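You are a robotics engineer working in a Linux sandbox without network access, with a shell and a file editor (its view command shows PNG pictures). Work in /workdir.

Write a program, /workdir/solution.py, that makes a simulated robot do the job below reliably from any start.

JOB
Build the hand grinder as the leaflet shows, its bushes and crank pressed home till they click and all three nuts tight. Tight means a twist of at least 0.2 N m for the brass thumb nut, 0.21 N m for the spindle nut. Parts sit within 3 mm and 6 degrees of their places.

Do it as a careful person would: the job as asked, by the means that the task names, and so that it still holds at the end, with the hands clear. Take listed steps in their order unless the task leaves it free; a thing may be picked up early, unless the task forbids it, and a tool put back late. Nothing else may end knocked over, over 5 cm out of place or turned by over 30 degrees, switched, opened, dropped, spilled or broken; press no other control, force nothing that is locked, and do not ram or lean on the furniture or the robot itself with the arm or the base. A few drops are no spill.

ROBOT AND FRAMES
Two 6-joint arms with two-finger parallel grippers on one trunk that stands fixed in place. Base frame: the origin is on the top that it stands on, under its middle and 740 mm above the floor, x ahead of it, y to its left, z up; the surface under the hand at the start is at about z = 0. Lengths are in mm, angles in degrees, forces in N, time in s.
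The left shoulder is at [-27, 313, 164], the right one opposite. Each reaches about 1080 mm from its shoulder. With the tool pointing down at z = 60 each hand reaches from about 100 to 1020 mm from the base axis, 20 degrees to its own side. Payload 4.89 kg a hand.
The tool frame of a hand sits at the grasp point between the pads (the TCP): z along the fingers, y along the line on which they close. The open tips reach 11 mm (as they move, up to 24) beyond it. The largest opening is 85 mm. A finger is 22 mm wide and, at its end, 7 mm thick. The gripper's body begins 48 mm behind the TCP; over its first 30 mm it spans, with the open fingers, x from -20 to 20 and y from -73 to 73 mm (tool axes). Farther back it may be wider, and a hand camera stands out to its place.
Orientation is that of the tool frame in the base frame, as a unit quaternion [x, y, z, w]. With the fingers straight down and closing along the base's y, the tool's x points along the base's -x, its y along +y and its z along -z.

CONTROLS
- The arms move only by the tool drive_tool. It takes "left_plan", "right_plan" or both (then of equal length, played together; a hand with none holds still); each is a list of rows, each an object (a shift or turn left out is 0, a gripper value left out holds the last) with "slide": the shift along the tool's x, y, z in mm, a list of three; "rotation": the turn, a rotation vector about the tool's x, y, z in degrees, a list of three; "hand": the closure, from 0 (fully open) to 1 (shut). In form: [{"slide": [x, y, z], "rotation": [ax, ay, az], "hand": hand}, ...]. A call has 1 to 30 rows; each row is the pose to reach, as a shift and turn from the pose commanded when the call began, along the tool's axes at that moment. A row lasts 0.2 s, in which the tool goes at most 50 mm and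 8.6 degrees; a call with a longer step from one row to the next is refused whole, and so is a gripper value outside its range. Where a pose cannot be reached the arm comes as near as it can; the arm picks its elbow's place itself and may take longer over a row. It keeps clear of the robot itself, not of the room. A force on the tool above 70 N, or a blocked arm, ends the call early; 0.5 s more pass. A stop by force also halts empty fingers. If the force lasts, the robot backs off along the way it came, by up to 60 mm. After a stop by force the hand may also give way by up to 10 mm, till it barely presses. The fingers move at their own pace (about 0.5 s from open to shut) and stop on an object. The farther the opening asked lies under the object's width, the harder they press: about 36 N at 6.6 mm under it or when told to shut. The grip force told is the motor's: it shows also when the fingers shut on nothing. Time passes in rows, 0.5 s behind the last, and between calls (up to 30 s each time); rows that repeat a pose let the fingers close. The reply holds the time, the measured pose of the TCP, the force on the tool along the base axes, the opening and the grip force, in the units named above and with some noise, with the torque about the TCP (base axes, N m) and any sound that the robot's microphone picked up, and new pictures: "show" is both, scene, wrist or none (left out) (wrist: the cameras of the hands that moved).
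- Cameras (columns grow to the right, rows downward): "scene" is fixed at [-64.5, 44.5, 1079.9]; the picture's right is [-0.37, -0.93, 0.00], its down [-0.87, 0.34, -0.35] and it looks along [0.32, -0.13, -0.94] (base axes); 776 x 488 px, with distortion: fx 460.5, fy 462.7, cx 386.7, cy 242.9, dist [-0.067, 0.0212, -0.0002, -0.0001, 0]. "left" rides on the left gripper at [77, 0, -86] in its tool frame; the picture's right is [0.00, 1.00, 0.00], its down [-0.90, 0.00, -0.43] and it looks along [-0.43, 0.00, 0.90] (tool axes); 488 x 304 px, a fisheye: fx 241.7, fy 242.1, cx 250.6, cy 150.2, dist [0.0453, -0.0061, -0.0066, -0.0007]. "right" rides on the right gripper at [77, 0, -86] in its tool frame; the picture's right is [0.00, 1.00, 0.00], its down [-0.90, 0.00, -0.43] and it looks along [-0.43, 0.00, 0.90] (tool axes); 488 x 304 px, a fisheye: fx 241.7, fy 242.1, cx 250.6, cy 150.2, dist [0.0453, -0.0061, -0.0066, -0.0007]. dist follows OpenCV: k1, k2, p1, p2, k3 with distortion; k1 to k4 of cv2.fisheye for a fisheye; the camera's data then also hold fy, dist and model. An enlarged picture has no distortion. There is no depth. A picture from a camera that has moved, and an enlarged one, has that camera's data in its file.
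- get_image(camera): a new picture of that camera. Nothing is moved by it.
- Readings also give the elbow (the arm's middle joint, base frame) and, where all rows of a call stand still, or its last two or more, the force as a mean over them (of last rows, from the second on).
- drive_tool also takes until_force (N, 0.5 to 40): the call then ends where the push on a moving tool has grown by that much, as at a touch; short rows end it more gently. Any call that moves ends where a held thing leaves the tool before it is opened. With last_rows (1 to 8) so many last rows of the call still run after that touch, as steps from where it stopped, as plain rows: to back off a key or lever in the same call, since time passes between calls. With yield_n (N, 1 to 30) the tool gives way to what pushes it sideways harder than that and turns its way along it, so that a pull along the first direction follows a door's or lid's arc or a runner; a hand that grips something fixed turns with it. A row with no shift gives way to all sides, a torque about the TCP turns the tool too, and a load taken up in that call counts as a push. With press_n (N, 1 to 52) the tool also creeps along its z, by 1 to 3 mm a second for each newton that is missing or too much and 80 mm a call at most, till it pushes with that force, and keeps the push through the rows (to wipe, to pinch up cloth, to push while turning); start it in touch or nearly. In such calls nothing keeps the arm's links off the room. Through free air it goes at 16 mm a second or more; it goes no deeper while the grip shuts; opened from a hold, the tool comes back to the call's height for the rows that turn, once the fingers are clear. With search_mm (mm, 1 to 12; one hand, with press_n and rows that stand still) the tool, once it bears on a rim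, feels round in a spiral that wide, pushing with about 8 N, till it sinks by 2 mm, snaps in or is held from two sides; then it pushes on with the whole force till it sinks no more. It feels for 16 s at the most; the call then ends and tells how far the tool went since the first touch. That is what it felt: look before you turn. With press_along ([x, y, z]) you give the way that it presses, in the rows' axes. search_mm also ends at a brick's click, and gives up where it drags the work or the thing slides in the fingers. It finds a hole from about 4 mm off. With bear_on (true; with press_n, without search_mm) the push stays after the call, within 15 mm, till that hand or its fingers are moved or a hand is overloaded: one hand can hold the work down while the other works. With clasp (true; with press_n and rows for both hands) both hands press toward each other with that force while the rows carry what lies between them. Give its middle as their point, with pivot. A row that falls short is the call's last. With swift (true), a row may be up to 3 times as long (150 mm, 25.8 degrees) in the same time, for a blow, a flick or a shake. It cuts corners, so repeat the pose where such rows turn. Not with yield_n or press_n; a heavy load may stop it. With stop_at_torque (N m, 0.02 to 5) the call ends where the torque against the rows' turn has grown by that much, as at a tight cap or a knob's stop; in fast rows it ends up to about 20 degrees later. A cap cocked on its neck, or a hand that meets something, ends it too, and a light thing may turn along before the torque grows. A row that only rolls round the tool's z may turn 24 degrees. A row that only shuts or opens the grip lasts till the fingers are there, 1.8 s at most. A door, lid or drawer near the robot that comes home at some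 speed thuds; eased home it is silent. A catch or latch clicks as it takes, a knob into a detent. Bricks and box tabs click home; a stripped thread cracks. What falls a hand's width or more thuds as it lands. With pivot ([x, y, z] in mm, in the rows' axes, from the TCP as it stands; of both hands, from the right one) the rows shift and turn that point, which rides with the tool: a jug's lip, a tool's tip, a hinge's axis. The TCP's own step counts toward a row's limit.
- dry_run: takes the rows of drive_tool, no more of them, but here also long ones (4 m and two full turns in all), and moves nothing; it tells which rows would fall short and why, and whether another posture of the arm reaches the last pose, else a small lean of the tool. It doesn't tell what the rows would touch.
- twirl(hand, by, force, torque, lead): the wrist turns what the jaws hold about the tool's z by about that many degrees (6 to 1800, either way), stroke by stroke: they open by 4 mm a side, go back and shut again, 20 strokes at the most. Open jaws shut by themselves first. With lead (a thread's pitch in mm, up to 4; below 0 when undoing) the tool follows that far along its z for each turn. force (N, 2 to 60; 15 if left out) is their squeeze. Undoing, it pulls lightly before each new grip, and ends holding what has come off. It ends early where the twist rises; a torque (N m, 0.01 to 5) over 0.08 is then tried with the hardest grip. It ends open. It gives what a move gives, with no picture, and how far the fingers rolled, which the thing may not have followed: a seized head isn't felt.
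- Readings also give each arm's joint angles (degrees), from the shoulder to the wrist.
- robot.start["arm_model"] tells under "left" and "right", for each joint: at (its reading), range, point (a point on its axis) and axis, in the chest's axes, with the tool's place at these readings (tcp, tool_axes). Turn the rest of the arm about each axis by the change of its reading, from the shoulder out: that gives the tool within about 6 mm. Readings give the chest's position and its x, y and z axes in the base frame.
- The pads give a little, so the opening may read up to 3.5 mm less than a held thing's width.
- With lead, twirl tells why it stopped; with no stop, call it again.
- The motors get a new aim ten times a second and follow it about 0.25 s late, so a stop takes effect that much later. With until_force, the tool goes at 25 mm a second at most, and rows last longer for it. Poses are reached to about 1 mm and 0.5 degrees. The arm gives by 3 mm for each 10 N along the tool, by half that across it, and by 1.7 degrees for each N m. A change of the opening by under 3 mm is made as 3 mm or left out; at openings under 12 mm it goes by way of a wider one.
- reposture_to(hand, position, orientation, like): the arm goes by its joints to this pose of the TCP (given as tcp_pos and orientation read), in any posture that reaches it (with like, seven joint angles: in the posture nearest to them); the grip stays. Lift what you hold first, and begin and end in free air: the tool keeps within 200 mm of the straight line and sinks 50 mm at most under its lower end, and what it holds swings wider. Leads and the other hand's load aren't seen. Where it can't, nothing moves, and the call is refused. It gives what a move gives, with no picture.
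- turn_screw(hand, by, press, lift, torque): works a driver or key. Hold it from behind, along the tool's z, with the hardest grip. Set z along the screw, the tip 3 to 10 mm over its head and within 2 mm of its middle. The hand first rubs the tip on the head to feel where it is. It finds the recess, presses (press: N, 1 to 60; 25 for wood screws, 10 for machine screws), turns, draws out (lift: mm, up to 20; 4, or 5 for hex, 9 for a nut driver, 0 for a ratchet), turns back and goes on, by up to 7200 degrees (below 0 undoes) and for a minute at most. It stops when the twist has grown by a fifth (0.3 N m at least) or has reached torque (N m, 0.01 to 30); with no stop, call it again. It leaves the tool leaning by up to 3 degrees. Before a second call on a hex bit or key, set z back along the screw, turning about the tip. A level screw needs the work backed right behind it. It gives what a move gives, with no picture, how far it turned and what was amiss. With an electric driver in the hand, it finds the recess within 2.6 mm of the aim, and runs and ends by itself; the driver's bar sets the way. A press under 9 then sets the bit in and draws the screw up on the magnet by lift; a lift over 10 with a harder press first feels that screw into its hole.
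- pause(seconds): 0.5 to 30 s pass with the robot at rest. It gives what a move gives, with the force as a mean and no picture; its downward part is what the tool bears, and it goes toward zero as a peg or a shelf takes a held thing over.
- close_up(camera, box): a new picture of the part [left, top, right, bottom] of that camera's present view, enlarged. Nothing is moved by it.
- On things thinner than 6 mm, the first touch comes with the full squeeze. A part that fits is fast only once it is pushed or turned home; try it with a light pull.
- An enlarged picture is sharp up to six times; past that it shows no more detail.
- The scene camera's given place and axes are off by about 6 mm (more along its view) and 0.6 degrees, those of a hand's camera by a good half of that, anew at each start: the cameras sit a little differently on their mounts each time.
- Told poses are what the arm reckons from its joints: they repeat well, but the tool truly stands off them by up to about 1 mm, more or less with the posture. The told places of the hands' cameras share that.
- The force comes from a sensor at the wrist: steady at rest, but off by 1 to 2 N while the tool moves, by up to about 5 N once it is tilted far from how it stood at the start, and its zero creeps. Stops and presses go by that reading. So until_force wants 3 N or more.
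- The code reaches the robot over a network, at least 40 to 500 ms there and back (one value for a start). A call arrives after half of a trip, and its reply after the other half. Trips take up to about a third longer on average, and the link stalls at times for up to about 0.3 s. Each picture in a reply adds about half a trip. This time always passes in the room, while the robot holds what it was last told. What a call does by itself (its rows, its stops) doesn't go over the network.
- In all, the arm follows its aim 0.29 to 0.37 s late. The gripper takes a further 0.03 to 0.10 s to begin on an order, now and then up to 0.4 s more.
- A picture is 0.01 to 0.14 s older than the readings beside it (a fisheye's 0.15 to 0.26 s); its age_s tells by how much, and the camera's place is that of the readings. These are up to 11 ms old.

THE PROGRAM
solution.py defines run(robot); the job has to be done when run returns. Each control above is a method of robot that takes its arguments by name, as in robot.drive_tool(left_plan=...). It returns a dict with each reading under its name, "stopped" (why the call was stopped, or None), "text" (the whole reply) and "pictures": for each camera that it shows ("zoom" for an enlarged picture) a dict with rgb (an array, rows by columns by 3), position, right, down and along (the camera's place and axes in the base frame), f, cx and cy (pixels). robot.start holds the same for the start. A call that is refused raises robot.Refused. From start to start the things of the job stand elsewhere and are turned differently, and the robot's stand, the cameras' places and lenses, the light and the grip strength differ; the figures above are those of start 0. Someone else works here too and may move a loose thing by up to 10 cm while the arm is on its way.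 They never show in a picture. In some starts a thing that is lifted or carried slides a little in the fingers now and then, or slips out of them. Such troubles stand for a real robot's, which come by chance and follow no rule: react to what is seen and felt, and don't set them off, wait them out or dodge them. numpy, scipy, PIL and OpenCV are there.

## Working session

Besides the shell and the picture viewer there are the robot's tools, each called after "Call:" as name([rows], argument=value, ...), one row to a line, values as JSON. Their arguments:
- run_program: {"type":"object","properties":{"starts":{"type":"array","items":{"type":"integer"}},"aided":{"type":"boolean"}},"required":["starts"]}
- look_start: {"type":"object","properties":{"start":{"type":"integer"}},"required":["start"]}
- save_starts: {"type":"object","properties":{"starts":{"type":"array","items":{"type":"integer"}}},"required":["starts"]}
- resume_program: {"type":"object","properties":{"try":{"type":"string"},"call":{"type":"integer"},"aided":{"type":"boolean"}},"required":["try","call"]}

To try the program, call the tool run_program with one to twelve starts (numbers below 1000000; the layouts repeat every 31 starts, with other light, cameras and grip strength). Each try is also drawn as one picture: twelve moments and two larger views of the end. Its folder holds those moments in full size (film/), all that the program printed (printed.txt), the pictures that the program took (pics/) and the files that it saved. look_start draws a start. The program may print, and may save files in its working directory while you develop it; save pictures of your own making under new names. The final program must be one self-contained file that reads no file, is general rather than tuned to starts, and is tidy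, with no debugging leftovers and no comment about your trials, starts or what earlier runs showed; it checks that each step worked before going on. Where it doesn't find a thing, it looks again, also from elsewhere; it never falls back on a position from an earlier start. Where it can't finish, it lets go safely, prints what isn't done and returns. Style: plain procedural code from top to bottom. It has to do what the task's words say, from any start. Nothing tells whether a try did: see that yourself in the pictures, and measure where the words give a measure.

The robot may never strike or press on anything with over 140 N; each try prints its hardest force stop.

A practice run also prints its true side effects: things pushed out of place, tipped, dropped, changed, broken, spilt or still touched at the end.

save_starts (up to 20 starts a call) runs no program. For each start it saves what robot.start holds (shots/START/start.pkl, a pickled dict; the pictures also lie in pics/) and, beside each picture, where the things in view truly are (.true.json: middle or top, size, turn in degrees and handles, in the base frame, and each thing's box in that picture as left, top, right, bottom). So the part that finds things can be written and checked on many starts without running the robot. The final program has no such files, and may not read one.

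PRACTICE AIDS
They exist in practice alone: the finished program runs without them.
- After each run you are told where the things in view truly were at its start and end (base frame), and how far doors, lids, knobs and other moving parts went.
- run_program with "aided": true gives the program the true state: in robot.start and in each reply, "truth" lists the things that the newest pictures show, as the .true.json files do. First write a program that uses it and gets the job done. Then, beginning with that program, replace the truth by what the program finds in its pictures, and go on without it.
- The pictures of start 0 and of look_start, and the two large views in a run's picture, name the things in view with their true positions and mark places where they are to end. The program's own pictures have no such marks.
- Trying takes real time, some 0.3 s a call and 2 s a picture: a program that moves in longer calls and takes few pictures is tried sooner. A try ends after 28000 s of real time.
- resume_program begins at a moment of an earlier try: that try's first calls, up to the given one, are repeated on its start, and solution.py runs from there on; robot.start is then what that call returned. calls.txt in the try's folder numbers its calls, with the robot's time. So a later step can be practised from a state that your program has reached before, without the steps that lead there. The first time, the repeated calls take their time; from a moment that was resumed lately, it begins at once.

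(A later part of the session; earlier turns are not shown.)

View /workdir/tmp/a.png

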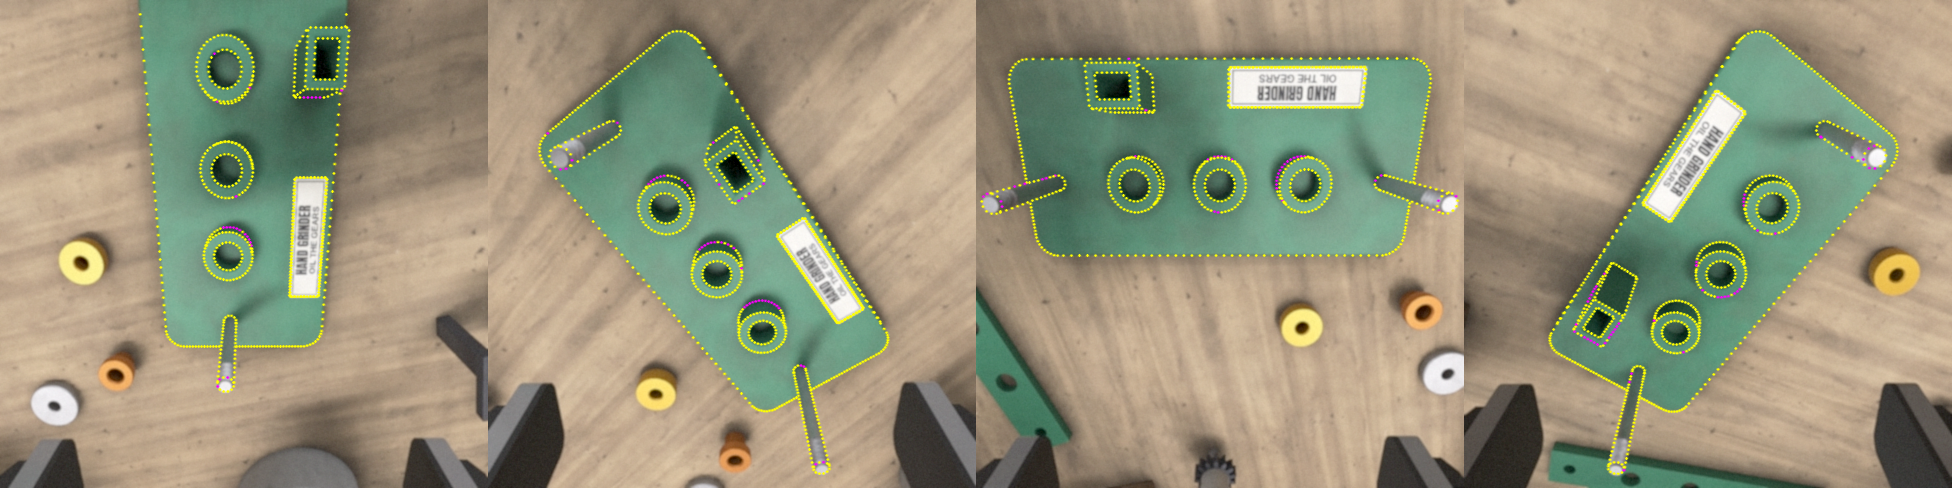

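```bash
cd /workdir; wc -l src/* dev/*; cat src/10_shapes.py src/20_arm.py
```

```text
    195 src/10_shapes.py
    100 src/20_arm.py
    148 src/30_fit.py
    276 src/40_move.py
     81 src/50_measure.py
    243 src/52_find.py
     83 src/54_room.py
     66 src/60_grasp.py
      0 dev/__pycache__
     34 dev/aid.py
     56 dev/ba.py
     20 dev/ba2.py
     37 dev/cls.py
     38 dev/cstat.py
     45 dev/dims.py
     48 dev/dims_bed.py
     41 dev/ex.py
    107 dev/exp1.py
     32 dev/fd.py
     31 dev/lib.py
     14 dev/m7.py
     11 dev/mont.py
     29 dev/pic.py
     31 dev/surv.py
     20 dev/wall.py
   1786 total
"""Builds the hand grinder of the leaflet with two arms and their hand cameras.

Lengths are in mm, angles in degrees, poses are 4 x 4 matrices in the base frame.
"""
from functools import lru_cache
from itertools import islice

import cv2
import numpy as np
from scipy.optimize import least_squares
from scipy.signal import find_peaks
from scipy.spatial import cKDTree
from scipy.spatial.distance import cdist
from scipy.spatial.transform import Rotation

# ------------------------------------------------------------------ poses


def frame(position=(0, 0, 0), turn=(0, 0, 0)):
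    """The pose with this position and rotation vector."""
    pose = np.eye(4)
    pose[:3, :3] = Rotation.from_rotvec(np.array(turn, float), degrees=True).as_matrix()
    pose[:3, 3] = position
    return pose


def apply(pose, points):
    return np.asarray(points) @ pose[:3, :3].T + pose[:3, 3]


def inverse(pose):
    back = np.eye(4)
    back[:3, :3] = pose[:3, :3].T
    back[:3, 3] = -pose[:3, 3] @ pose[:3, :3]
    return back


def turn_of(pose):
    return Rotation.from_matrix(pose[:3, :3]).as_rotvec(degrees=True)


def size(vector):
    return float(np.linalg.norm(vector))


def wrap(angle, period=360.0):
    return (angle + period / 2) % period - period / 2


def heading(vector):
    return float(np.degrees(np.arctan2(vector[1], vector[0])))


def raised(pose, height):
    return frame((0, 0, height)) @ pose


# ------------------------------------------------------------------ shapes
# A shape is a list of upright prisms; those of colour "bore" are holes.


def bar(half_x, half_y, low, high, colour, x=0.0, y=0.0, corner=0.0, teeth=0, phase=0.0):
    return {"at": np.array([x, y]), "half": np.array([half_x, half_y]), "corner": corner,
            "low": low, "high": high, "colour": colour, "teeth": teeth, "phase": phase}


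def rod(radius, low, high, colour, x=0.0, y=0.0):
    return bar(radius, radius, low, high, colour, x, y, radius)


def wheel(teeth, low, high, colour, phase=0.0):
    """A gear wheel of module 2, whose pitch radius equals its number of teeth."""
    return bar(teeth, teeth, low, high, colour, 0.0, 0.0, teeth, teeth, phase)


SHAPES = {
    "bed": [bar(109.8, 50.8, 0, 14, "green", y=-9, corner=12), bar(35.3, 9.1, 13.9, 14, "pale", -40, -47),
            bar(11, 8.5, 14, 61.5, "green", 46, -44), bar(7.4, 5, 14, 60.7, "bore", 46, -44)]
    + [rod(13.9, 14, 29, "green", x) for x in (-46, 0, 46)]
    + [rod(8.1, 14, 28.5, "bore", x) for x in (-46, 0, 46)]
    + [rod(4, 14, 95.5, "grey", x) for x in (-92, 92)],
    "bush": [rod(7.6, 0, 14.4, "orange"), rod(11.3, 14.4, 22, "orange"), rod(5.25, 0, 21.3, "bore")],
    "pinion": [rod(4.9, 0, 17, "grey"), wheel(14, 17, 29.5, "grey"), rod(9.9, 29.5, 49.6, "grey"),
               rod(7, 49.6, 62, "grey"), rod(3.9, 62, 110, "grey"), rod(3.2, 110, 111, "grey")],
    "double gear": [rod(4.9, 0, 17, "grey"), wheel(32, 17, 28, "grey"), wheel(14, 28, 42, "grey"),
                    rod(9.9, 42, 49.6, "grey"), rod(7, 49.6, 66.5, "grey"), rod(5.4, 66.5, 68, "grey")],
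    "drive gear": [rod(4.9, 0, 17, "grey"), rod(9.9, 17, 31, "grey"), wheel(32, 31, 41, "yellow"),
                   rod(9.9, 41, 49.6, "grey"), rod(7, 49.6, 77, "grey"), rod(5, 77, 91, "grey"),
                   rod(3.8, 91, 92, "grey")],
    "pillar": [rod(8.95, 0, 56, "dark"), rod(4.4, 0, 55.2, "bore")],
    "bridge": [bar(107, 16, 0, 9.8, "green")] + [rod(7.5, 0, 9.8, "bore", x) for x in (-46, 0, 46)]
    + [rod(4.6, 0, 9.8, "bore", x) for x in (-92, 92)],
    "flange": [rod(16.95, 0.5, 7.1, "pale"), rod(16, 0, 8, "pale"), rod(4.4, 0, 7.4, "bore")],
    "thumb nut": [rod(9, 0, 3.4, "yellow"), rod(13.2, 3.4, 14, "yellow"), rod(4.4, 0, 13.3, "bore")],
    "stone": [rod(28, 0.5, 15.6, "pink"), rod(19, 0, 16.1, "pale"), rod(4.4, 0, 15.3, "bore")],
    "tool rest": [bar(6.9, 4.4, 0, 75.2, "dark"), bar(19.8, 11.8, 75.2, 83.8, "dark")],
    "crank": [rod(11, 0, 20.8, "red"), bar(18, 6.8, 14.7, 20.5, "red", 27.7), rod(7, 20.5, 56, "wood", 40),
              rod(9, 32, 50, "wood", 40)],
    "spindle nut": [rod(10, 0, 3.4, "dark"), rod(15.2, 3.4, 15, "dark"), rod(4.4, 0, 14.3, "bore")],
}
TOOTH = np.array([(-2.3, 1.85), (-1.2, 1.58), (-0.1, 1.35), (0.8, 0.9)])  # radial place, half width
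TOOTH_TIP, TOOTH_ROOT = 1.7, -2.9


def solids(shape):
    return [prism for prism in shape if prism["colour"] != "bore"]


def flat_distance(prism, xy):
    """Signed distance of points from a prism's cross-section."""
    q = np.abs(xy - prism["at"]) - prism["half"] + prism["corner"]
    outside = np.hypot(np.maximum(q[..., 0], 0), np.maximum(q[..., 1], 0))
    return outside + np.minimum(np.maximum(q[..., 0], q[..., 1]), 0) - prism["corner"]


def distance(shape, points):
    """Signed distance of points (in the shape's frame) from the shape."""
    nearest = np.full(len(points), np.inf)
    for prism in solids(shape):
        across = flat_distance(prism, points[:, :2]) - (TOOTH_TIP if prism["teeth"] else 0)
        along = np.maximum(prism["low"] - points[:, 2], points[:, 2] - prism["high"])
        outside = np.hypot(np.maximum(across, 0), np.maximum(along, 0))
        nearest = np.minimum(nearest, outside + np.minimum(np.maximum(across, along), 0))
    return nearest


def outline(prism, step):
    """Points round a prism's cross-section, about a step apart, and their tangents."""
    points, tangents = [np.zeros((0, 2))], [np.zeros((0, 2))]
    core = prism["half"] - prism["corner"]
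    if prism["corner"]:
        count = 4 * int(np.clip(prism["corner"] * 1.57 / step, 3, 20))
        angle = (np.arange(count) + 0.5) * 2 * np.pi / count
        out = np.c_[np.cos(angle), np.sin(angle)]
        points.append(np.sign(out) * core + prism["corner"] * out)
        tangents.append(np.c_[-out[:, 1], out[:, 0]])
    for k in (0, 1):
        if core[k] > 0:
            count = int(np.clip(2 * core[k] / step, 2, 40))
            for side in (-1, 1):
                line = np.full((count, 2), side * prism["half"][1 - k], float)
                line[:, k] = ((np.arange(count) + 0.5) / count * 2 - 1) * core[k]
                points.append(line)
                tangents.append(np.tile(np.eye(2)[k], (count, 1)))
    return np.vstack(points) + prism["at"], np.vstack(tangents)


def tooth_outline(prism):
    """Points on the flanks, tips and roots of a wheel's teeth, and their tangents."""
    teeth = prism["teeth"]
    flank = teeth + TOOTH[:, 0] + 1j * TOOTH[:, 1]
    slope = np.gradient(flank) / np.abs(np.gradient(flank))
    gap = np.exp(1j * np.pi / teeth)
    points = np.r_[flank[:3], flank[:3].conj(), teeth + TOOTH_TIP, (teeth + TOOTH_ROOT) * gap]
    tangents = np.r_[slope[:3], slope[:3].conj(), 1j, 1j * gap]
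    turns = np.exp(1j * (np.radians(prism["phase"]) + np.arange(teeth) * 2 * np.pi / teeth))[:, None]
    points, tangents = (turns * points).ravel(), (turns * tangents).ravel()
    return np.c_[points.real, points.imag] + prism["at"], np.c_[tangents.real, tangents.imag]


def at_height(xy, z):
    return np.c_[xy, np.full(len(xy), float(z))]


def skin(shape, step):
    """Points all over a shape's surface."""
    points = []
    for prism in solids(shape):
        ring = outline(prism, step)[0]
        for z in np.linspace(prism["low"], prism["high"], 2 + int((prism["high"] - prism["low"]) / step)):
            points.append(at_height(ring, z))
        for share in np.arange(0.1, 0.9, step / prism["half"].min()):
            inner = prism["at"] + (ring[::2] - prism["at"]) * share
            points += [at_height(inner, prism["low"]), at_height(inner, prism["high"])]
    return np.vstack(points)


def hidden(shape, points, eye):
    """Which points (in the shape's frame) the shape hides from the eye."""
    rays = eye - points
    rays[np.abs(rays) < 1e-9] = 1e-9
    covered = np.zeros(len(points), bool)
    for prism in solids(shape):
        a = (np.r_[prism["at"] - prism["half"], prism["low"] + 0.1] - points) / rays
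        b = (np.r_[prism["at"] + prism["half"], prism["high"] - 0.1] - points) / rays
        enter = np.maximum(np.minimum(a, b).max(1), 0)
        leave = np.minimum(np.maximum(a, b).min(1), 1)
        near = np.flatnonzero((leave > enter) & ~covered)
        if len(near):
            steps = enter[near, None] + (leave - enter)[near, None] * np.linspace(0, 1, 7)
            inside = flat_distance(prism, points[near, None, :2] + steps[..., None] * rays[near, None, :2])
            covered[near] = inside.min(1) < -0.2
    return covered


# ------------------------------------------------------------------ the hand and the arm

CAMERA_MOUNT = np.array([[0, -0.9026, -0.4305, 77], [1, 0, 0, 0], [0, -0.4305, 0.9026, -86], [0, 0, 0, 1.0]])
WRIST_SHAPE = [rod(38.5, -200, -98, "grey"), bar(13, 18, -124, -82, "grey", -43),
               bar(19, 15, -118, -83, "grey", 81), bar(15, 8, -128, -104, "grey", 52)]


def tip_reach(gap):
    """How far the finger tips stand beyond the tool point at this opening."""
    return np.sqrt(57.5 ** 2 - (gap / 2 - 5.7) ** 2) - 33.0


def hand_shape(gap):
    """The palm, fingers and links of a hand, in the tool frame."""
    tip, inner = tip_reach(gap), gap / 2
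    shape = [bar(19, 20, -62, -48, "grey"), bar(19, 42, -100, -62, "grey")]
    for side in (-1, 1):
        shape += [bar(11, 3.5, tip - 37.5, tip, "grey", y=side * (inner + 3.5)),
                  bar(8, 3, tip - 40, tip - 6, "grey", y=side * (inner + 9.5)),
                  bar(14, 9.5, tip - 44, tip - 37.5, "grey", y=side * (inner + 10.5))]
        for k in range(5):
            inside = inner + 1 + (6 - inner) * k / 4.5
            outside = inner + 33 + (38 - inner) * min(k / 3.5, 1) * (inner < 38)
            low, high = np.array([k + 1, k]) / 5 * (-50 - tip) + tip - 44
            shape.append(bar(15.5 if k == 0 else 19.5, (outside - inside) / 2, low, high, "grey",
                             y=side * (outside + inside) / 2))
    return shape


SIDE = {"left": 1, "right": -1}
OTHER = {"left": "right", "right": "left"}
UP = np.array([0.0, 0.0, 1.0])
SHOULDER, UPPER_ARM, FOREARM, WRIST_ASIDE, WRIST_AHEAD, TOOL_LENGTH = 164.0, 425.0, 392.0, 134.0, 100.0, 242.0


def foot(hand):
    return np.array([60.0, 420.0 * SIDE[hand], 0.0])


def pointing_down(position, yaw, pitch=0.0):
    """A tool pose whose camera looks toward yaw; a pitch of 25.5 makes it look straight down."""
    return frame(position, (0, 0, yaw)) @ frame(turn=(0, 180 + pitch, 0))


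def arm_axes(hand, swing):
    c, s = np.cos(np.radians(swing)), np.sin(np.radians(swing))
    return np.array([c, s, 0.0]), SIDE[hand] * np.array([s, -c, 0.0])


def posture(hand, tool):
    """The arm's swing, its wrist's reach and height, and the wrist's nod, lean and roll."""
    along = tool[:3, 2]
    wrist = tool[:3, 3] - TOOL_LENGTH * along - foot(hand)
    reach = np.sqrt(max(wrist[0] ** 2 + wrist[1] ** 2 - WRIST_ASIDE ** 2, 1.0))
    swing = wrap(heading(wrist) + SIDE[hand] * heading((reach, WRIST_ASIDE)))
    ahead, aside = arm_axes(hand, swing)
    nod = np.arctan2(-along @ ahead, -along[2])
    back = np.sin(nod) * UP - np.cos(nod) * ahead
    roll = heading((tool[:3, 0] @ back, -SIDE[hand] * np.cross(back, tool[:3, 0]) @ along))
    return np.array([swing, reach, wrist[2], np.degrees(nod), np.degrees(np.arcsin(along @ aside)), roll])


def tool_of(hand, stance):
    """The tool pose of a posture."""
    ahead, aside = arm_axes(hand, stance[0])
    nod, lean, roll = np.radians(stance[3:])
    back = np.sin(nod) * UP - np.cos(nod) * ahead
    along = -np.cos(lean) * (np.sin(nod) * ahead + np.cos(nod) * UP) + np.sin(lean) * aside
    across = np.cos(roll) * back - SIDE[hand] * np.sin(roll) * np.cross(along, back)
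    tool = np.eye(4)
    tool[:3, :3] = np.c_[across, np.cross(along, across), along]
    tool[:3, 3] = foot(hand) + stance[1] * ahead + WRIST_ASIDE * aside + stance[2] * UP + TOOL_LENGTH * along
    return tool


def joints(stance):
    """The angles of shoulder, elbow and first wrist joint in a posture, and the arm's stretch."""
    nod = np.radians(stance[3])
    out, up = stance[1] - WRIST_AHEAD * np.cos(nod), stance[2] - SHOULDER + WRIST_AHEAD * np.sin(nod)
    bend = np.arccos(np.clip((out ** 2 + up ** 2 - UPPER_ARM ** 2 - FOREARM ** 2) / (2 * UPPER_ARM * FOREARM), -1, 1))
    lift = np.arctan2(out, up) - np.arctan2(FOREARM * np.sin(bend), UPPER_ARM + FOREARM * np.cos(bend))
    return np.degrees(lift), np.degrees(bend), np.degrees(lift + bend - nod), np.hypot(out, up)


def links(hand, stance):
    """The arm as a chain of balls: rows of x, y, z, radius."""
    ahead, aside = arm_axes(hand, stance[0])
    lift, bend = np.radians(joints(stance)[:2])
    shoulder = foot(hand) + SHOULDER * UP
    elbow = shoulder + UPPER_ARM * (np.sin(lift) * ahead + np.cos(lift) * UP)
    fore = elbow + FOREARM * (np.sin(lift + bend) * ahead + np.cos(lift + bend) * UP)
    tool = tool_of(hand, stance)
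    wrist = tool[:3, 3] - TOOL_LENGTH * tool[:3, 2]
    pieces = [(foot(hand), shoulder, 62, 4), (shoulder, shoulder + 165 * aside, 60, 6),
              (shoulder + 138 * aside, elbow + 138 * aside, 56, 9), (elbow + 165 * aside, elbow, 60, 4),
              (elbow, fore, 44, 10), (fore - 20 * aside, fore + WRIST_ASIDE * aside, 42, 5),
              (fore + WRIST_ASIDE * aside, wrist, 42, 3), (wrist - 25 * tool[:3, 2], wrist + 60 * tool[:3, 2], 42, 3)]
    return np.vstack([np.c_[np.linspace(a, b, count), np.full(count, radius)] for a, b, radius, count in pieces])

wc: dev/__pycache__: Is a directory
```

```bash
cd /workdir; cat src/30_fit.py src/40_move.py
```

```text
# ------------------------------------------------------------------ fitting shapes to pictures
# A view is an undistorted picture with its camera's pose and the hand that is in it.


def project(view, points):
    local = apply(inverse(view["pose"]), points)
    return local[:, :2] / np.maximum(local[:, 2:], 1.0) * view["f"] + view["centre"]


def on_level(view, pixels, z):
    """Where the rays through these pixels meet the level plane at height z."""
    rays = np.c_[(np.atleast_2d(pixels) - view["centre"]) / view["f"], np.ones(len(np.atleast_2d(pixels)))]
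    rays = rays @ view["pose"][:3, :3].T
    eye = view["pose"][:3, 3]
    return eye + rays * ((z - eye[2]) / np.minimum(rays[:, 2], -0.05))[:, None]


def in_sight(view, points, blockers):
    """Which points lie inside the picture and behind none of the (shape, pose) blockers."""
    pixels = project(view, points)
    seen = np.all((pixels > 4) & (pixels < np.array(view["smooth"].shape[1::-1]) - 5), axis=1)
    for shape, pose in list(blockers) + view["blockers"]:
        back = inverse(pose)
        seen[seen] = ~hidden(shape, apply(back, points[seen]), apply(back, view["pose"][:3, 3]))
    return seen


def edges(view, shape, pose, others=()):
    """The points of a shape's edges that the view shows, and their tangents, in the shape's frame."""
    eye = apply(inverse(pose), view["pose"][:3, 3])
    step = 3.0 * size(eye) / view["f"]
    points, tangents, probes = [], [], []
    for prism in shape:
        ring, along = tooth_outline(prism) if prism["teeth"] else outline(prism, step)
        facing = prism["high"] if eye[2] > prism["high"] else prism["low"]
        for z in (facing,) if prism["teeth"] or prism["colour"] == "bore" else (prism["low"], prism["high"]):
            points.append(at_height(ring, z))
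            tangents.append(at_height(along, 0))
            probes.append(points[-1] + (0, 0, (0.9 if z == prism["high"] else -0.9) * (prism["colour"] == "bore")))
        if prism["teeth"] or prism["colour"] == "bore":
            continue
        to_eye = eye[:2] - prism["at"]
        if prism["corner"] == 0:
            feet = prism["half"] * np.array([(1, 1), (1, -1), (-1, 1), (-1, -1)])
        elif prism["corner"] == prism["half"].max() < size(to_eye):
            angle = np.arctan2(to_eye[1], to_eye[0]) + np.arccos(prism["corner"] / size(to_eye)) * np.array([-1, 1])
            feet = prism["corner"] * np.c_[np.cos(angle), np.sin(angle)]
        else:
            continue
        count = int(min(40, (prism["high"] - prism["low"]) * size(to_eye) / size(eye) / step))
        for z in prism["low"] + (np.arange(count) + 0.5) / max(count, 1) * (prism["high"] - prism["low"]):
            points.append(at_height(feet + prism["at"], z))
            tangents.append(np.tile([0.0, 0.0, 1.0], (len(feet), 1)))
            probes.append(points[-1])
    seen = in_sight(view, apply(pose, np.vstack(probes)), [(shape, pose)] + list(others))
    return np.vstack(points)[seen], np.vstack(tangents)[seen]


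def pixels_and_normals(view, points, tangents):
    pixels = project(view, points)
    along = project(view, points + 0.2 * tangents) - pixels
    along /= np.maximum(np.hypot(along[:, 0], along[:, 1]), 1e-9)[:, None]
    return pixels, np.c_[-along[:, 1], along[:, 0]]


def sample(image, pixels):
    pixels = pixels.astype(np.float32)
    return cv2.remap(image, pixels[..., 0], pixels[..., 1], cv2.INTER_LINEAR, borderMode=cv2.BORDER_REPLICATE)


def contrast(view, pixels, normals, reach):
    """How sharply the colour changes across each edge point, at offsets of -reach..reach pixels."""
    offsets = np.arange(-reach - 0.5, reach + 1.0)
    profile = sample(view["smooth"], pixels[:, None] + offsets[None, :, None] * normals[:, None])
    return np.linalg.norm(np.diff(profile, axis=1), axis=2) / (profile.mean((1, 2))[:, None] + 30)


def nearest_edges(view, pixels, normals, spread):
    """For each edge point the offset of the likeliest edge in the picture, and the trust in it."""
    reach = int(2.5 * spread) + 2
    slope = contrast(view, pixels, normals, reach)
    before, middle, after = slope[:, :-2], slope[:, 1:-1], slope[:, 2:]
    offset = np.arange(1 - reach, reach) + 0.5 * (after - before) / np.maximum(2 * middle - before - after, 1e-6)
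    offset = np.clip(offset, -reach, reach)
    trust = middle ** 2 / (middle ** 2 + view["faint"] ** 2) * np.exp(-0.5 * (offset / spread) ** 2)
    trust[(middle < before) | (middle < after)] = 0
    best = (np.arange(len(pixels)), trust.argmax(1))
    return offset[best], trust[best]


def support(view, shape, pose, others=()):
    """The share of the shape's visible edges that the picture bears out."""
    points, tangents = edges(view, shape, pose, others)
    if len(points) < 12:
        return 0.0
    pixels, normals = pixels_and_normals(view, apply(pose, points), tangents @ pose[:3, :3].T)
    spread = np.hypot(1.0, 0.3 * view["f"] / size(pose[:3, 3] - view["pose"][:3, 3]))
    return float(nearest_edges(view, pixels, normals, spread)[1].mean())


def slide_to_edges(view, shape, pose, axes, reach, others=()):
    """Tries all shifts of up to reach along two axes and gives the pose whose edges agree best."""
    points, tangents = edges(view, shape, pose, others)
    if len(points) < 12:
        return pose
    keep = slice(None, None, 1 + len(points) // 400)
    points, tangents = apply(pose, points[keep]), tangents[keep] @ pose[:3, :3].T
    pixels, normals = pixels_and_normals(view, points, tangents)
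    rates = np.array([((project(view, points + axis) - pixels) * normals).sum(1) for axis in axes])
    span = int(reach * np.hypot(*rates).max()) + 2
    slope = contrast(view, pixels, normals, span)
    slope = slope ** 2 / (slope ** 2 + 4 * view["faint"] ** 2)
    steps = np.linspace(-reach, reach, 2 * min(span, 40) + 1)
    shifts = np.array([(a, b) for a in steps for b in steps if np.hypot(a, b) <= reach])
    columns = np.clip(np.rint(shifts @ rates).astype(int) + span, 0, 2 * span)
    return frame(shifts[slope[np.arange(len(points)), columns].mean(1).argmax()] @ np.array(axes)) @ pose


def fit(views, shape, pose, give, axes=None, others=(), spreads=(3, 2, 1.5, 1, 1)):
    """Draws a shape onto the edges in the views; give is its freedom along and about the axes."""
    axes = np.eye(3) if axes is None else axes
    middle = np.mean([np.r_[p["at"], (p["low"] + p["high"]) / 2] for p in shape], axis=0)
    moved = np.zeros(6)
    for round_, spread in enumerate(spreads):
        if round_ % 3 == 0:
            shown = [(view, *edges(view, shape, pose, others)) for view in views]
        centre = apply(pose, middle)
        normal_matrix = np.diag(1.0 / np.maximum(give, 1e-4) ** 2)
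        pull = -normal_matrix @ moved
        for view, points, tangents in shown:
            if len(points) < 6:
                continue
            points = apply(pose, points)
            pixels, normals = pixels_and_normals(view, points, tangents @ pose[:3, :3].T)
            offset, trust = nearest_edges(view, pixels, normals, spread)
            rate = np.array([((project(view, points + 0.1 * axis) - pixels) * normals).sum(1) * 10
                             for axis in axes.T]).T
            rate = np.c_[rate, np.cross((points - centre) @ axes, rate) * np.pi / 180]
            error = np.hypot(0.8, 0.15 * view["f"] / size(centre - view["pose"][:3, 3]))
            trust *= 25 / (trust.sum() + 40) / error ** 2
            normal_matrix += rate.T @ (rate * trust[:, None])
            pull += rate.T @ (offset * trust)
        change = np.linalg.solve(normal_matrix, pull)
        moved += change
        pose = frame(centre + axes @ change[:3], axes @ change[3:]) @ frame(-centre) @ pose
    return pose



# ------------------------------------------------------------------ keeping clear
# A thing is a dict with a name, a shape and a pose. A load is a thing and its pose in the tool frame.

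ARMS = {}
THINGS = []
MAST = {"name": "mast", "pose": np.eye(4),
        "shape": [rod(46, 0, 60, "grey", -5), bar(100, 28, 60, 120, "grey", -50), bar(70, 34, 120, 900, "grey", -85)]}
AMPLE = 30.0


class Trouble(Exception):
    """A step can't be done."""


@lru_cache(maxsize=None)
def hand_skin(gap):
    return np.vstack([skin(hand_shape(gap)[2:], 5), skin(hand_shape(gap)[:2] + WRIST_SHAPE, 11)])


@lru_cache(maxsize=None)
def part_skin(name):
    return skin(SHAPES[name], 5)


def bulk(thing):
    """The middle and the radius of a ball round a thing."""
    if "ball" not in thing:
        low = np.min([np.r_[p["at"] - p["half"], p["low"]] for p in thing["shape"]], axis=0)
        high = np.max([np.r_[p["at"] + p["half"], p["high"]] for p in thing["shape"]], axis=0)
        thing["ball"] = (low + high) / 2, size(high - low) / 2
    return apply(thing["pose"], thing["ball"][0]), thing["ball"][1]


def room_at(points, radii, things):
    """The least distance between balls and things, up to AMPLE."""
    least, radii = AMPLE, np.broadcast_to(radii, len(points))
    low, high = points.min(0) - radii.max() - AMPLE, points.max(0) + radii.max() + AMPLE
    for thing in things:
        middle, radius = bulk(thing)
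        if size(np.clip(middle, low, high) - middle) < radius:
            near = ((points - middle) ** 2).sum(1) < (radius + radii + least) ** 2
            if near.any():
                local = apply(inverse(thing["pose"]), points[near])
                least = min(least, (distance(thing["shape"], local) - radii[near]).min())
    return least


def standing(*but):
    """The things that no hand holds, without these."""
    left_out = list(but) + [arm["load"][0] for arm in ARMS.values() if arm["load"]]
    return [thing for thing in THINGS if not any(thing is other for other in left_out)]


def hand_points(tool, gap, load=None):
    points = hand_skin(round(gap))
    return apply(tool, np.vstack([points, apply(load[1], part_skin(load[0]["name"]))]) if load else points)


def arm_balls(hand, tool):
    """An arm with its hand as balls."""
    round_hand = np.c_[apply(tool, [(0, 0, -10), (0, 0, -90), (60, 0, -100), (0, 0, -150)]), [60, 75, 45, 45]]
    return np.vstack([links(hand, posture(hand, tool)), round_hand])


def arm_room(hand, tool, other=None):
    """How far an arm keeps from its limits, itself, the other arm and the things; below 0 it can't go there."""
    stance = posture(hand, tool)
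    lift, bend, tip, stretch = joints(stance)
    spare = min(160 - abs(stance[0]), 90 + lift, 105 - lift, 157.5 - bend, tip + 60, 265 - tip,
                65 - abs(stance[4]), 168 - abs(stance[5]))
    least = min(stance[1] - 110, 2 * (808 - stretch), 3 * spare)
    if least < 0:
        return least
    balls, points = links(hand, stance), apply(tool, hand_skin(60)[::12])
    mine = np.vstack([balls, np.c_[points, np.zeros(len(points))]])
    others = arm_balls(OTHER[hand], ARMS[OTHER[hand]]["aim"] if other is None else other)
    return min(least, (cdist(points, balls[:23, :3]) - balls[:23, 3]).min() - 12,
               (cdist(mine[:, :3], others[:, :3]) - others[:, 3] - mine[:, 3:]).min() - 20,
               room_at(mine[4:, :3], mine[4:, 3], [MAST]), (balls[10:, 2] - balls[10:, 3]).min() - 15,
               room_at(balls[4:, :3], balls[4:, 3], standing()) - 3)


# ------------------------------------------------------------------ moving
# An arm's "aim" is the pose last commanded and its "tool" the pose last measured.


def take_readings(reply):
    for hand, arm in ARMS.items():
        if hand + "_tcp_pos" in reply:
            turn = Rotation.from_quat(reply[hand + "_orientation"]).as_rotvec(degrees=True)
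            arm.update(tool=frame(reply[hand + "_tcp_pos"], turn), gap=reply[hand + "_finger_gap"],
                       force=np.array(reply[hand + "_wrist_force"]), torque=np.array(reply[hand + "_ft_torque"]))
            if arm["load"]:
                arm["load"][0]["pose"] = arm["tool"] @ arm["load"][1]
    return reply


def rows_to(hand, poses):
    steps = [inverse(ARMS[hand]["aim"]) @ pose for pose in poses]
    return [{"slide": step[:3, 3].tolist(), "rotation": turn_of(step).tolist()} for step in steps]


def drive(robot, hand, rows, **options):
    """Plays rows and keeps track of the aim, which is drawn toward the measured pose."""
    arm = ARMS[hand]
    reply = take_readings(robot.drive_tool(**{hand + "_plan": rows}, **options))
    slide = rows[-1].get("slide", (0, 0, 0))
    aim = arm["aim"] @ frame(slide, rows[-1].get("rotation", (0, 0, 0)))
    shift, turn = arm["tool"][:3, 3] - aim[:3, 3], turn_of(arm["tool"] @ inverse(aim))
    trust = 0.2 if size(slide[:2]) > 10 else 0.0
    arm["aim"] = frame(turn=turn * np.where(np.abs(turn) > 0.6, 1, trust)) @ aim
    arm["aim"][:3, 3] = aim[:3, 3] + shift * np.where(np.abs(shift) > 1.1, 1, trust)
    return reply


def apart(a, b):
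    """The distance and the angle between two poses."""
    cosine = (np.trace(a[:3, :3].T @ b[:3, :3]) - 1) / 2
    return size(b[:3, 3] - a[:3, 3]), float(np.degrees(np.arccos(np.clip(cosine, -1, 1))))


def line(start, goal, step=40.0):
    """Poses on the straight way to a goal."""
    far, angle = apart(start, goal)
    count = max(1, int(np.ceil(max(far / step, angle / 7.5))))
    move = inverse(start) @ goal
    return [start @ frame(move[:3, 3] * k / count, turn_of(move) * k / count) for k in range(1, count + 1)]


def sweep(hand, start, goal):
    """Poses on the way that changes the arm's posture evenly."""
    first, last = posture(hand, start), posture(hand, goal)
    shares = np.linspace(0, 1, 13)
    poses = [tool_of(hand, first + (last - first) * share) for share in shares]
    rows = np.cumsum([0] + [max(np.divide(apart(a, b), (42, 7.5))) + 1e-6 for a, b in zip(poses, poses[1:])])
    shares = np.interp(np.linspace(0, rows[-1], int(rows[-1]) + 2)[1:], rows, shares)
    return [tool_of(hand, first + (last - first) * share) for share in shares]


def route(hand, start, goal, gap, load=None):
    """The lowest clear way that rises, sweeps and sinks to the goal, or None."""
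    things = standing(*(load or ())[:1])
    lows = [hand_points(tool, gap, load)[:, 2].min() for tool in (start, goal)]
    ends = [min(room_at(hand_points(tool, gap, load), 0, things), 12) - 1.5 for tool in (start, goal)]
    limits = [min(arm_room(hand, tool), 0) - 1 for tool in (start, goal)]
    for height in (45, 85, 125, 160, 220, 300, 380):
        up, over = raised(start, max(height - lows[0], 0)), raised(goal, max(height - lows[1], 0))
        for detour in (0, 120):
            stance = (posture(hand, up) + posture(hand, over)) / 2 + (0, detour, 0, 0, 0, 0)
            middle = tool_of(hand, stance)
            legs = [(line(start, up), ends[0], limits[0]),
                    (sweep(hand, up, middle) + sweep(hand, middle, over), min(ends) if height > 300 else 10, min(limits)),
                    (line(over, goal), ends[1], limits[1])]
            if all(room_at(hand_points(tool, gap, load), 0, things) >= margin and arm_room(hand, tool) >= limit
                   and hand_points(tool, gap, load)[:, 2].min() > min(*lows, 25) - 1
                   for poses, margin, limit in (legs[1], legs[0], legs[2]) for tool in poses):
                poses = [tool for leg in legs for tool in leg[0]]
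                return [b for a, b in zip([start] + poses, poses) if sum(apart(a, b)) > 0.01] or [goal]
    return None


def reachable(robot, hand, poses):
    """Asks the robot whether the arm can follow these poses."""
    poses = poses[::-1][::1 + len(poses) // 30][::-1]
    try:
        return "fall short" not in robot.dry_run(**{hand + "_plan": rows_to(hand, poses)})["text"]
    except robot.Refused:
        return True


def follow(robot, hand, poses, **options):
    """Moves through the poses and comes to rest; gives the reason if the robot stopped short."""
    while poses:
        rows = rows_to(hand, poses[:22])
        poses = poses[22:]
        stopped = drive(robot, hand, rows + rows[-1:] * (not poses), **options)["stopped"]
        if stopped or poses and apart(ARMS[hand]["aim"], poses[0])[0] > 49.5:
            return stopped or "fell short"
    return None


def go_straight(robot, hand, goal, step=40.0, **options):
    return follow(robot, hand, line(ARMS[hand]["aim"], goal, step), **options)


def travel(robot, hand, goal):
    """Goes to the goal by a clear way; tells whether the tool got there."""
    arm = ARMS[hand]
    poses = route(hand, arm["aim"], goal, arm["gap"], arm["load"])
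    if poses is None or not reachable(robot, hand, poses) or follow(robot, hand, poses):
        return False
    if 1.2 < max(apart(arm["tool"], goal)) < 25:
        go_straight(robot, hand, goal)
    return max(apart(arm["tool"], goal)) < 3


def set_gap(robot, hand, gap, rows=2):
    return drive(robot, hand, [{"hand": float(np.clip(1 - gap / 85.4, 0, 1))}] * rows)


def parking(hand, spots):
    """Resting poses for an arm while the other works at these spots, the best first."""
    columns = np.vstack([np.linspace((*spot[:2], 100), (*spot[:2], 450), 5) for spot in spots])
    columns = np.vstack([columns, (columns + foot(OTHER[hand])) / 2 + (0, 0, 350)])
    tools = [tool_of(hand, np.array([SIDE[hand] * swing, reach, 610, 0, 0, 0]))
             for swing, reach in ((-35, 280), (-10, 280), (15, 280), (45, 360), (80, 420), (115, 420))]
    if hand_points(ARMS[hand]["aim"], 85)[:, 2].min() > 150:
        tools.append(ARMS[hand]["aim"])

    def merit(tool):
        balls = arm_balls(hand, tool)
        return min((cdist(columns, balls[:, :3]) - balls[:, 3]).min(), 190) - effort(hand, tool) / 2

    return sorted((tool for tool in tools if arm_room(hand, tool) > 0), key=merit, reverse=True) or [ARMS[hand]["aim"]]


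def make_way(robot, hand, spots):
    """Gets the other arm out of the way of this hand's work at these spots."""
    other = OTHER[hand]
    for tool in parking(other, spots):
        if max(apart(tool, ARMS[other]["aim"])) < 5 or travel(robot, other, tool):
            return


# ------------------------------------------------------------------ looking


def look(robot, hand, spot=None, radius=0.0):
    """An enlarged picture of a ball round a spot, or of all before the fingers."""
    arm = ARMS[hand]
    lens, pose = arm["lens"], arm["tool"] @ arm["mount"]
    middle, half = np.array([lens["cx"], 152.0]), 152.0
    if spot is not None:
        ray = apply(inverse(pose), spot)
        off_axis = np.arctan2(size(ray[:2]), ray[2])
        middle = (lens["cx"], lens["cy"]) + lens["f"] * off_axis * ray[:2] / max(size(ray[:2]), 1e-6)
        half = np.clip(lens["f"] * np.arctan2(radius, size(ray)), 41, 152)
    middle = np.clip(middle, half, np.array(lens["rgb"].shape[1::-1]) - half)
    box = [int(round(edge)) for edge in (*(middle - half), *(middle + half))]
    picture = robot.close_up(camera=hand, box=box)["pictures"]["zoom"]
    return {"rgb": picture["rgb"], "smooth": cv2.GaussianBlur(picture["rgb"].astype(np.float32), (0, 0), 0.8),
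            "pose": pose, "f": picture["f"], "centre": np.array([picture["cx"], picture["cy"]]), "faint": 0.035,
            "hand": hand, "tool": arm["tool"], "blockers": [(hand_shape(arm["gap"]), arm["tool"])]}


def viewpoint(spot, far, yaw, slant, above=0.0):
    """The tool pose whose camera sees a spot from so far, slanted from the vertical, so many degrees above its axis."""
    tool = pointing_down((0, 0, 0), yaw, 25.5 + above - slant)
    camera = tool @ CAMERA_MOUNT
    ray = camera[:3, :3] @ (0, -np.sin(np.radians(above)), np.cos(np.radians(above)))
    return frame(np.asarray(spot) - far * ray - camera[:3, 3]) @ tool


def effort(hand, tool):
    """About how many rows it takes the arm to get to a pose."""
    change = posture(hand, tool) - posture(hand, ARMS[hand]["aim"])
    return size(change / (5, 45, 45, 8, 8, 8))


def go_to_one(robot, hand, tools):
    """Goes to the first of these poses that has room and can be reached."""
    arm = ARMS[hand]
    clear = (tool for tool in tools if arm_room(hand, tool) > 8 and hand_points(tool, arm["gap"])[:, 2].min() > 15
             and room_at(hand_points(tool, arm["gap"], arm["load"]), 0, standing()) > 12)
    return any(travel(robot, hand, tool) for tool in islice(clear, 6))


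def wake(robot):
    """Starts afresh from what the robot tells at the start."""
    THINGS.clear()
    for hand in SIDE:
        ARMS[hand] = {"mount": CAMERA_MOUNT, "lens": robot.start["pictures"][hand], "load": None}
    take_readings(robot.start)
    for arm in ARMS.values():
        arm["aim"] = arm["tool"]
```

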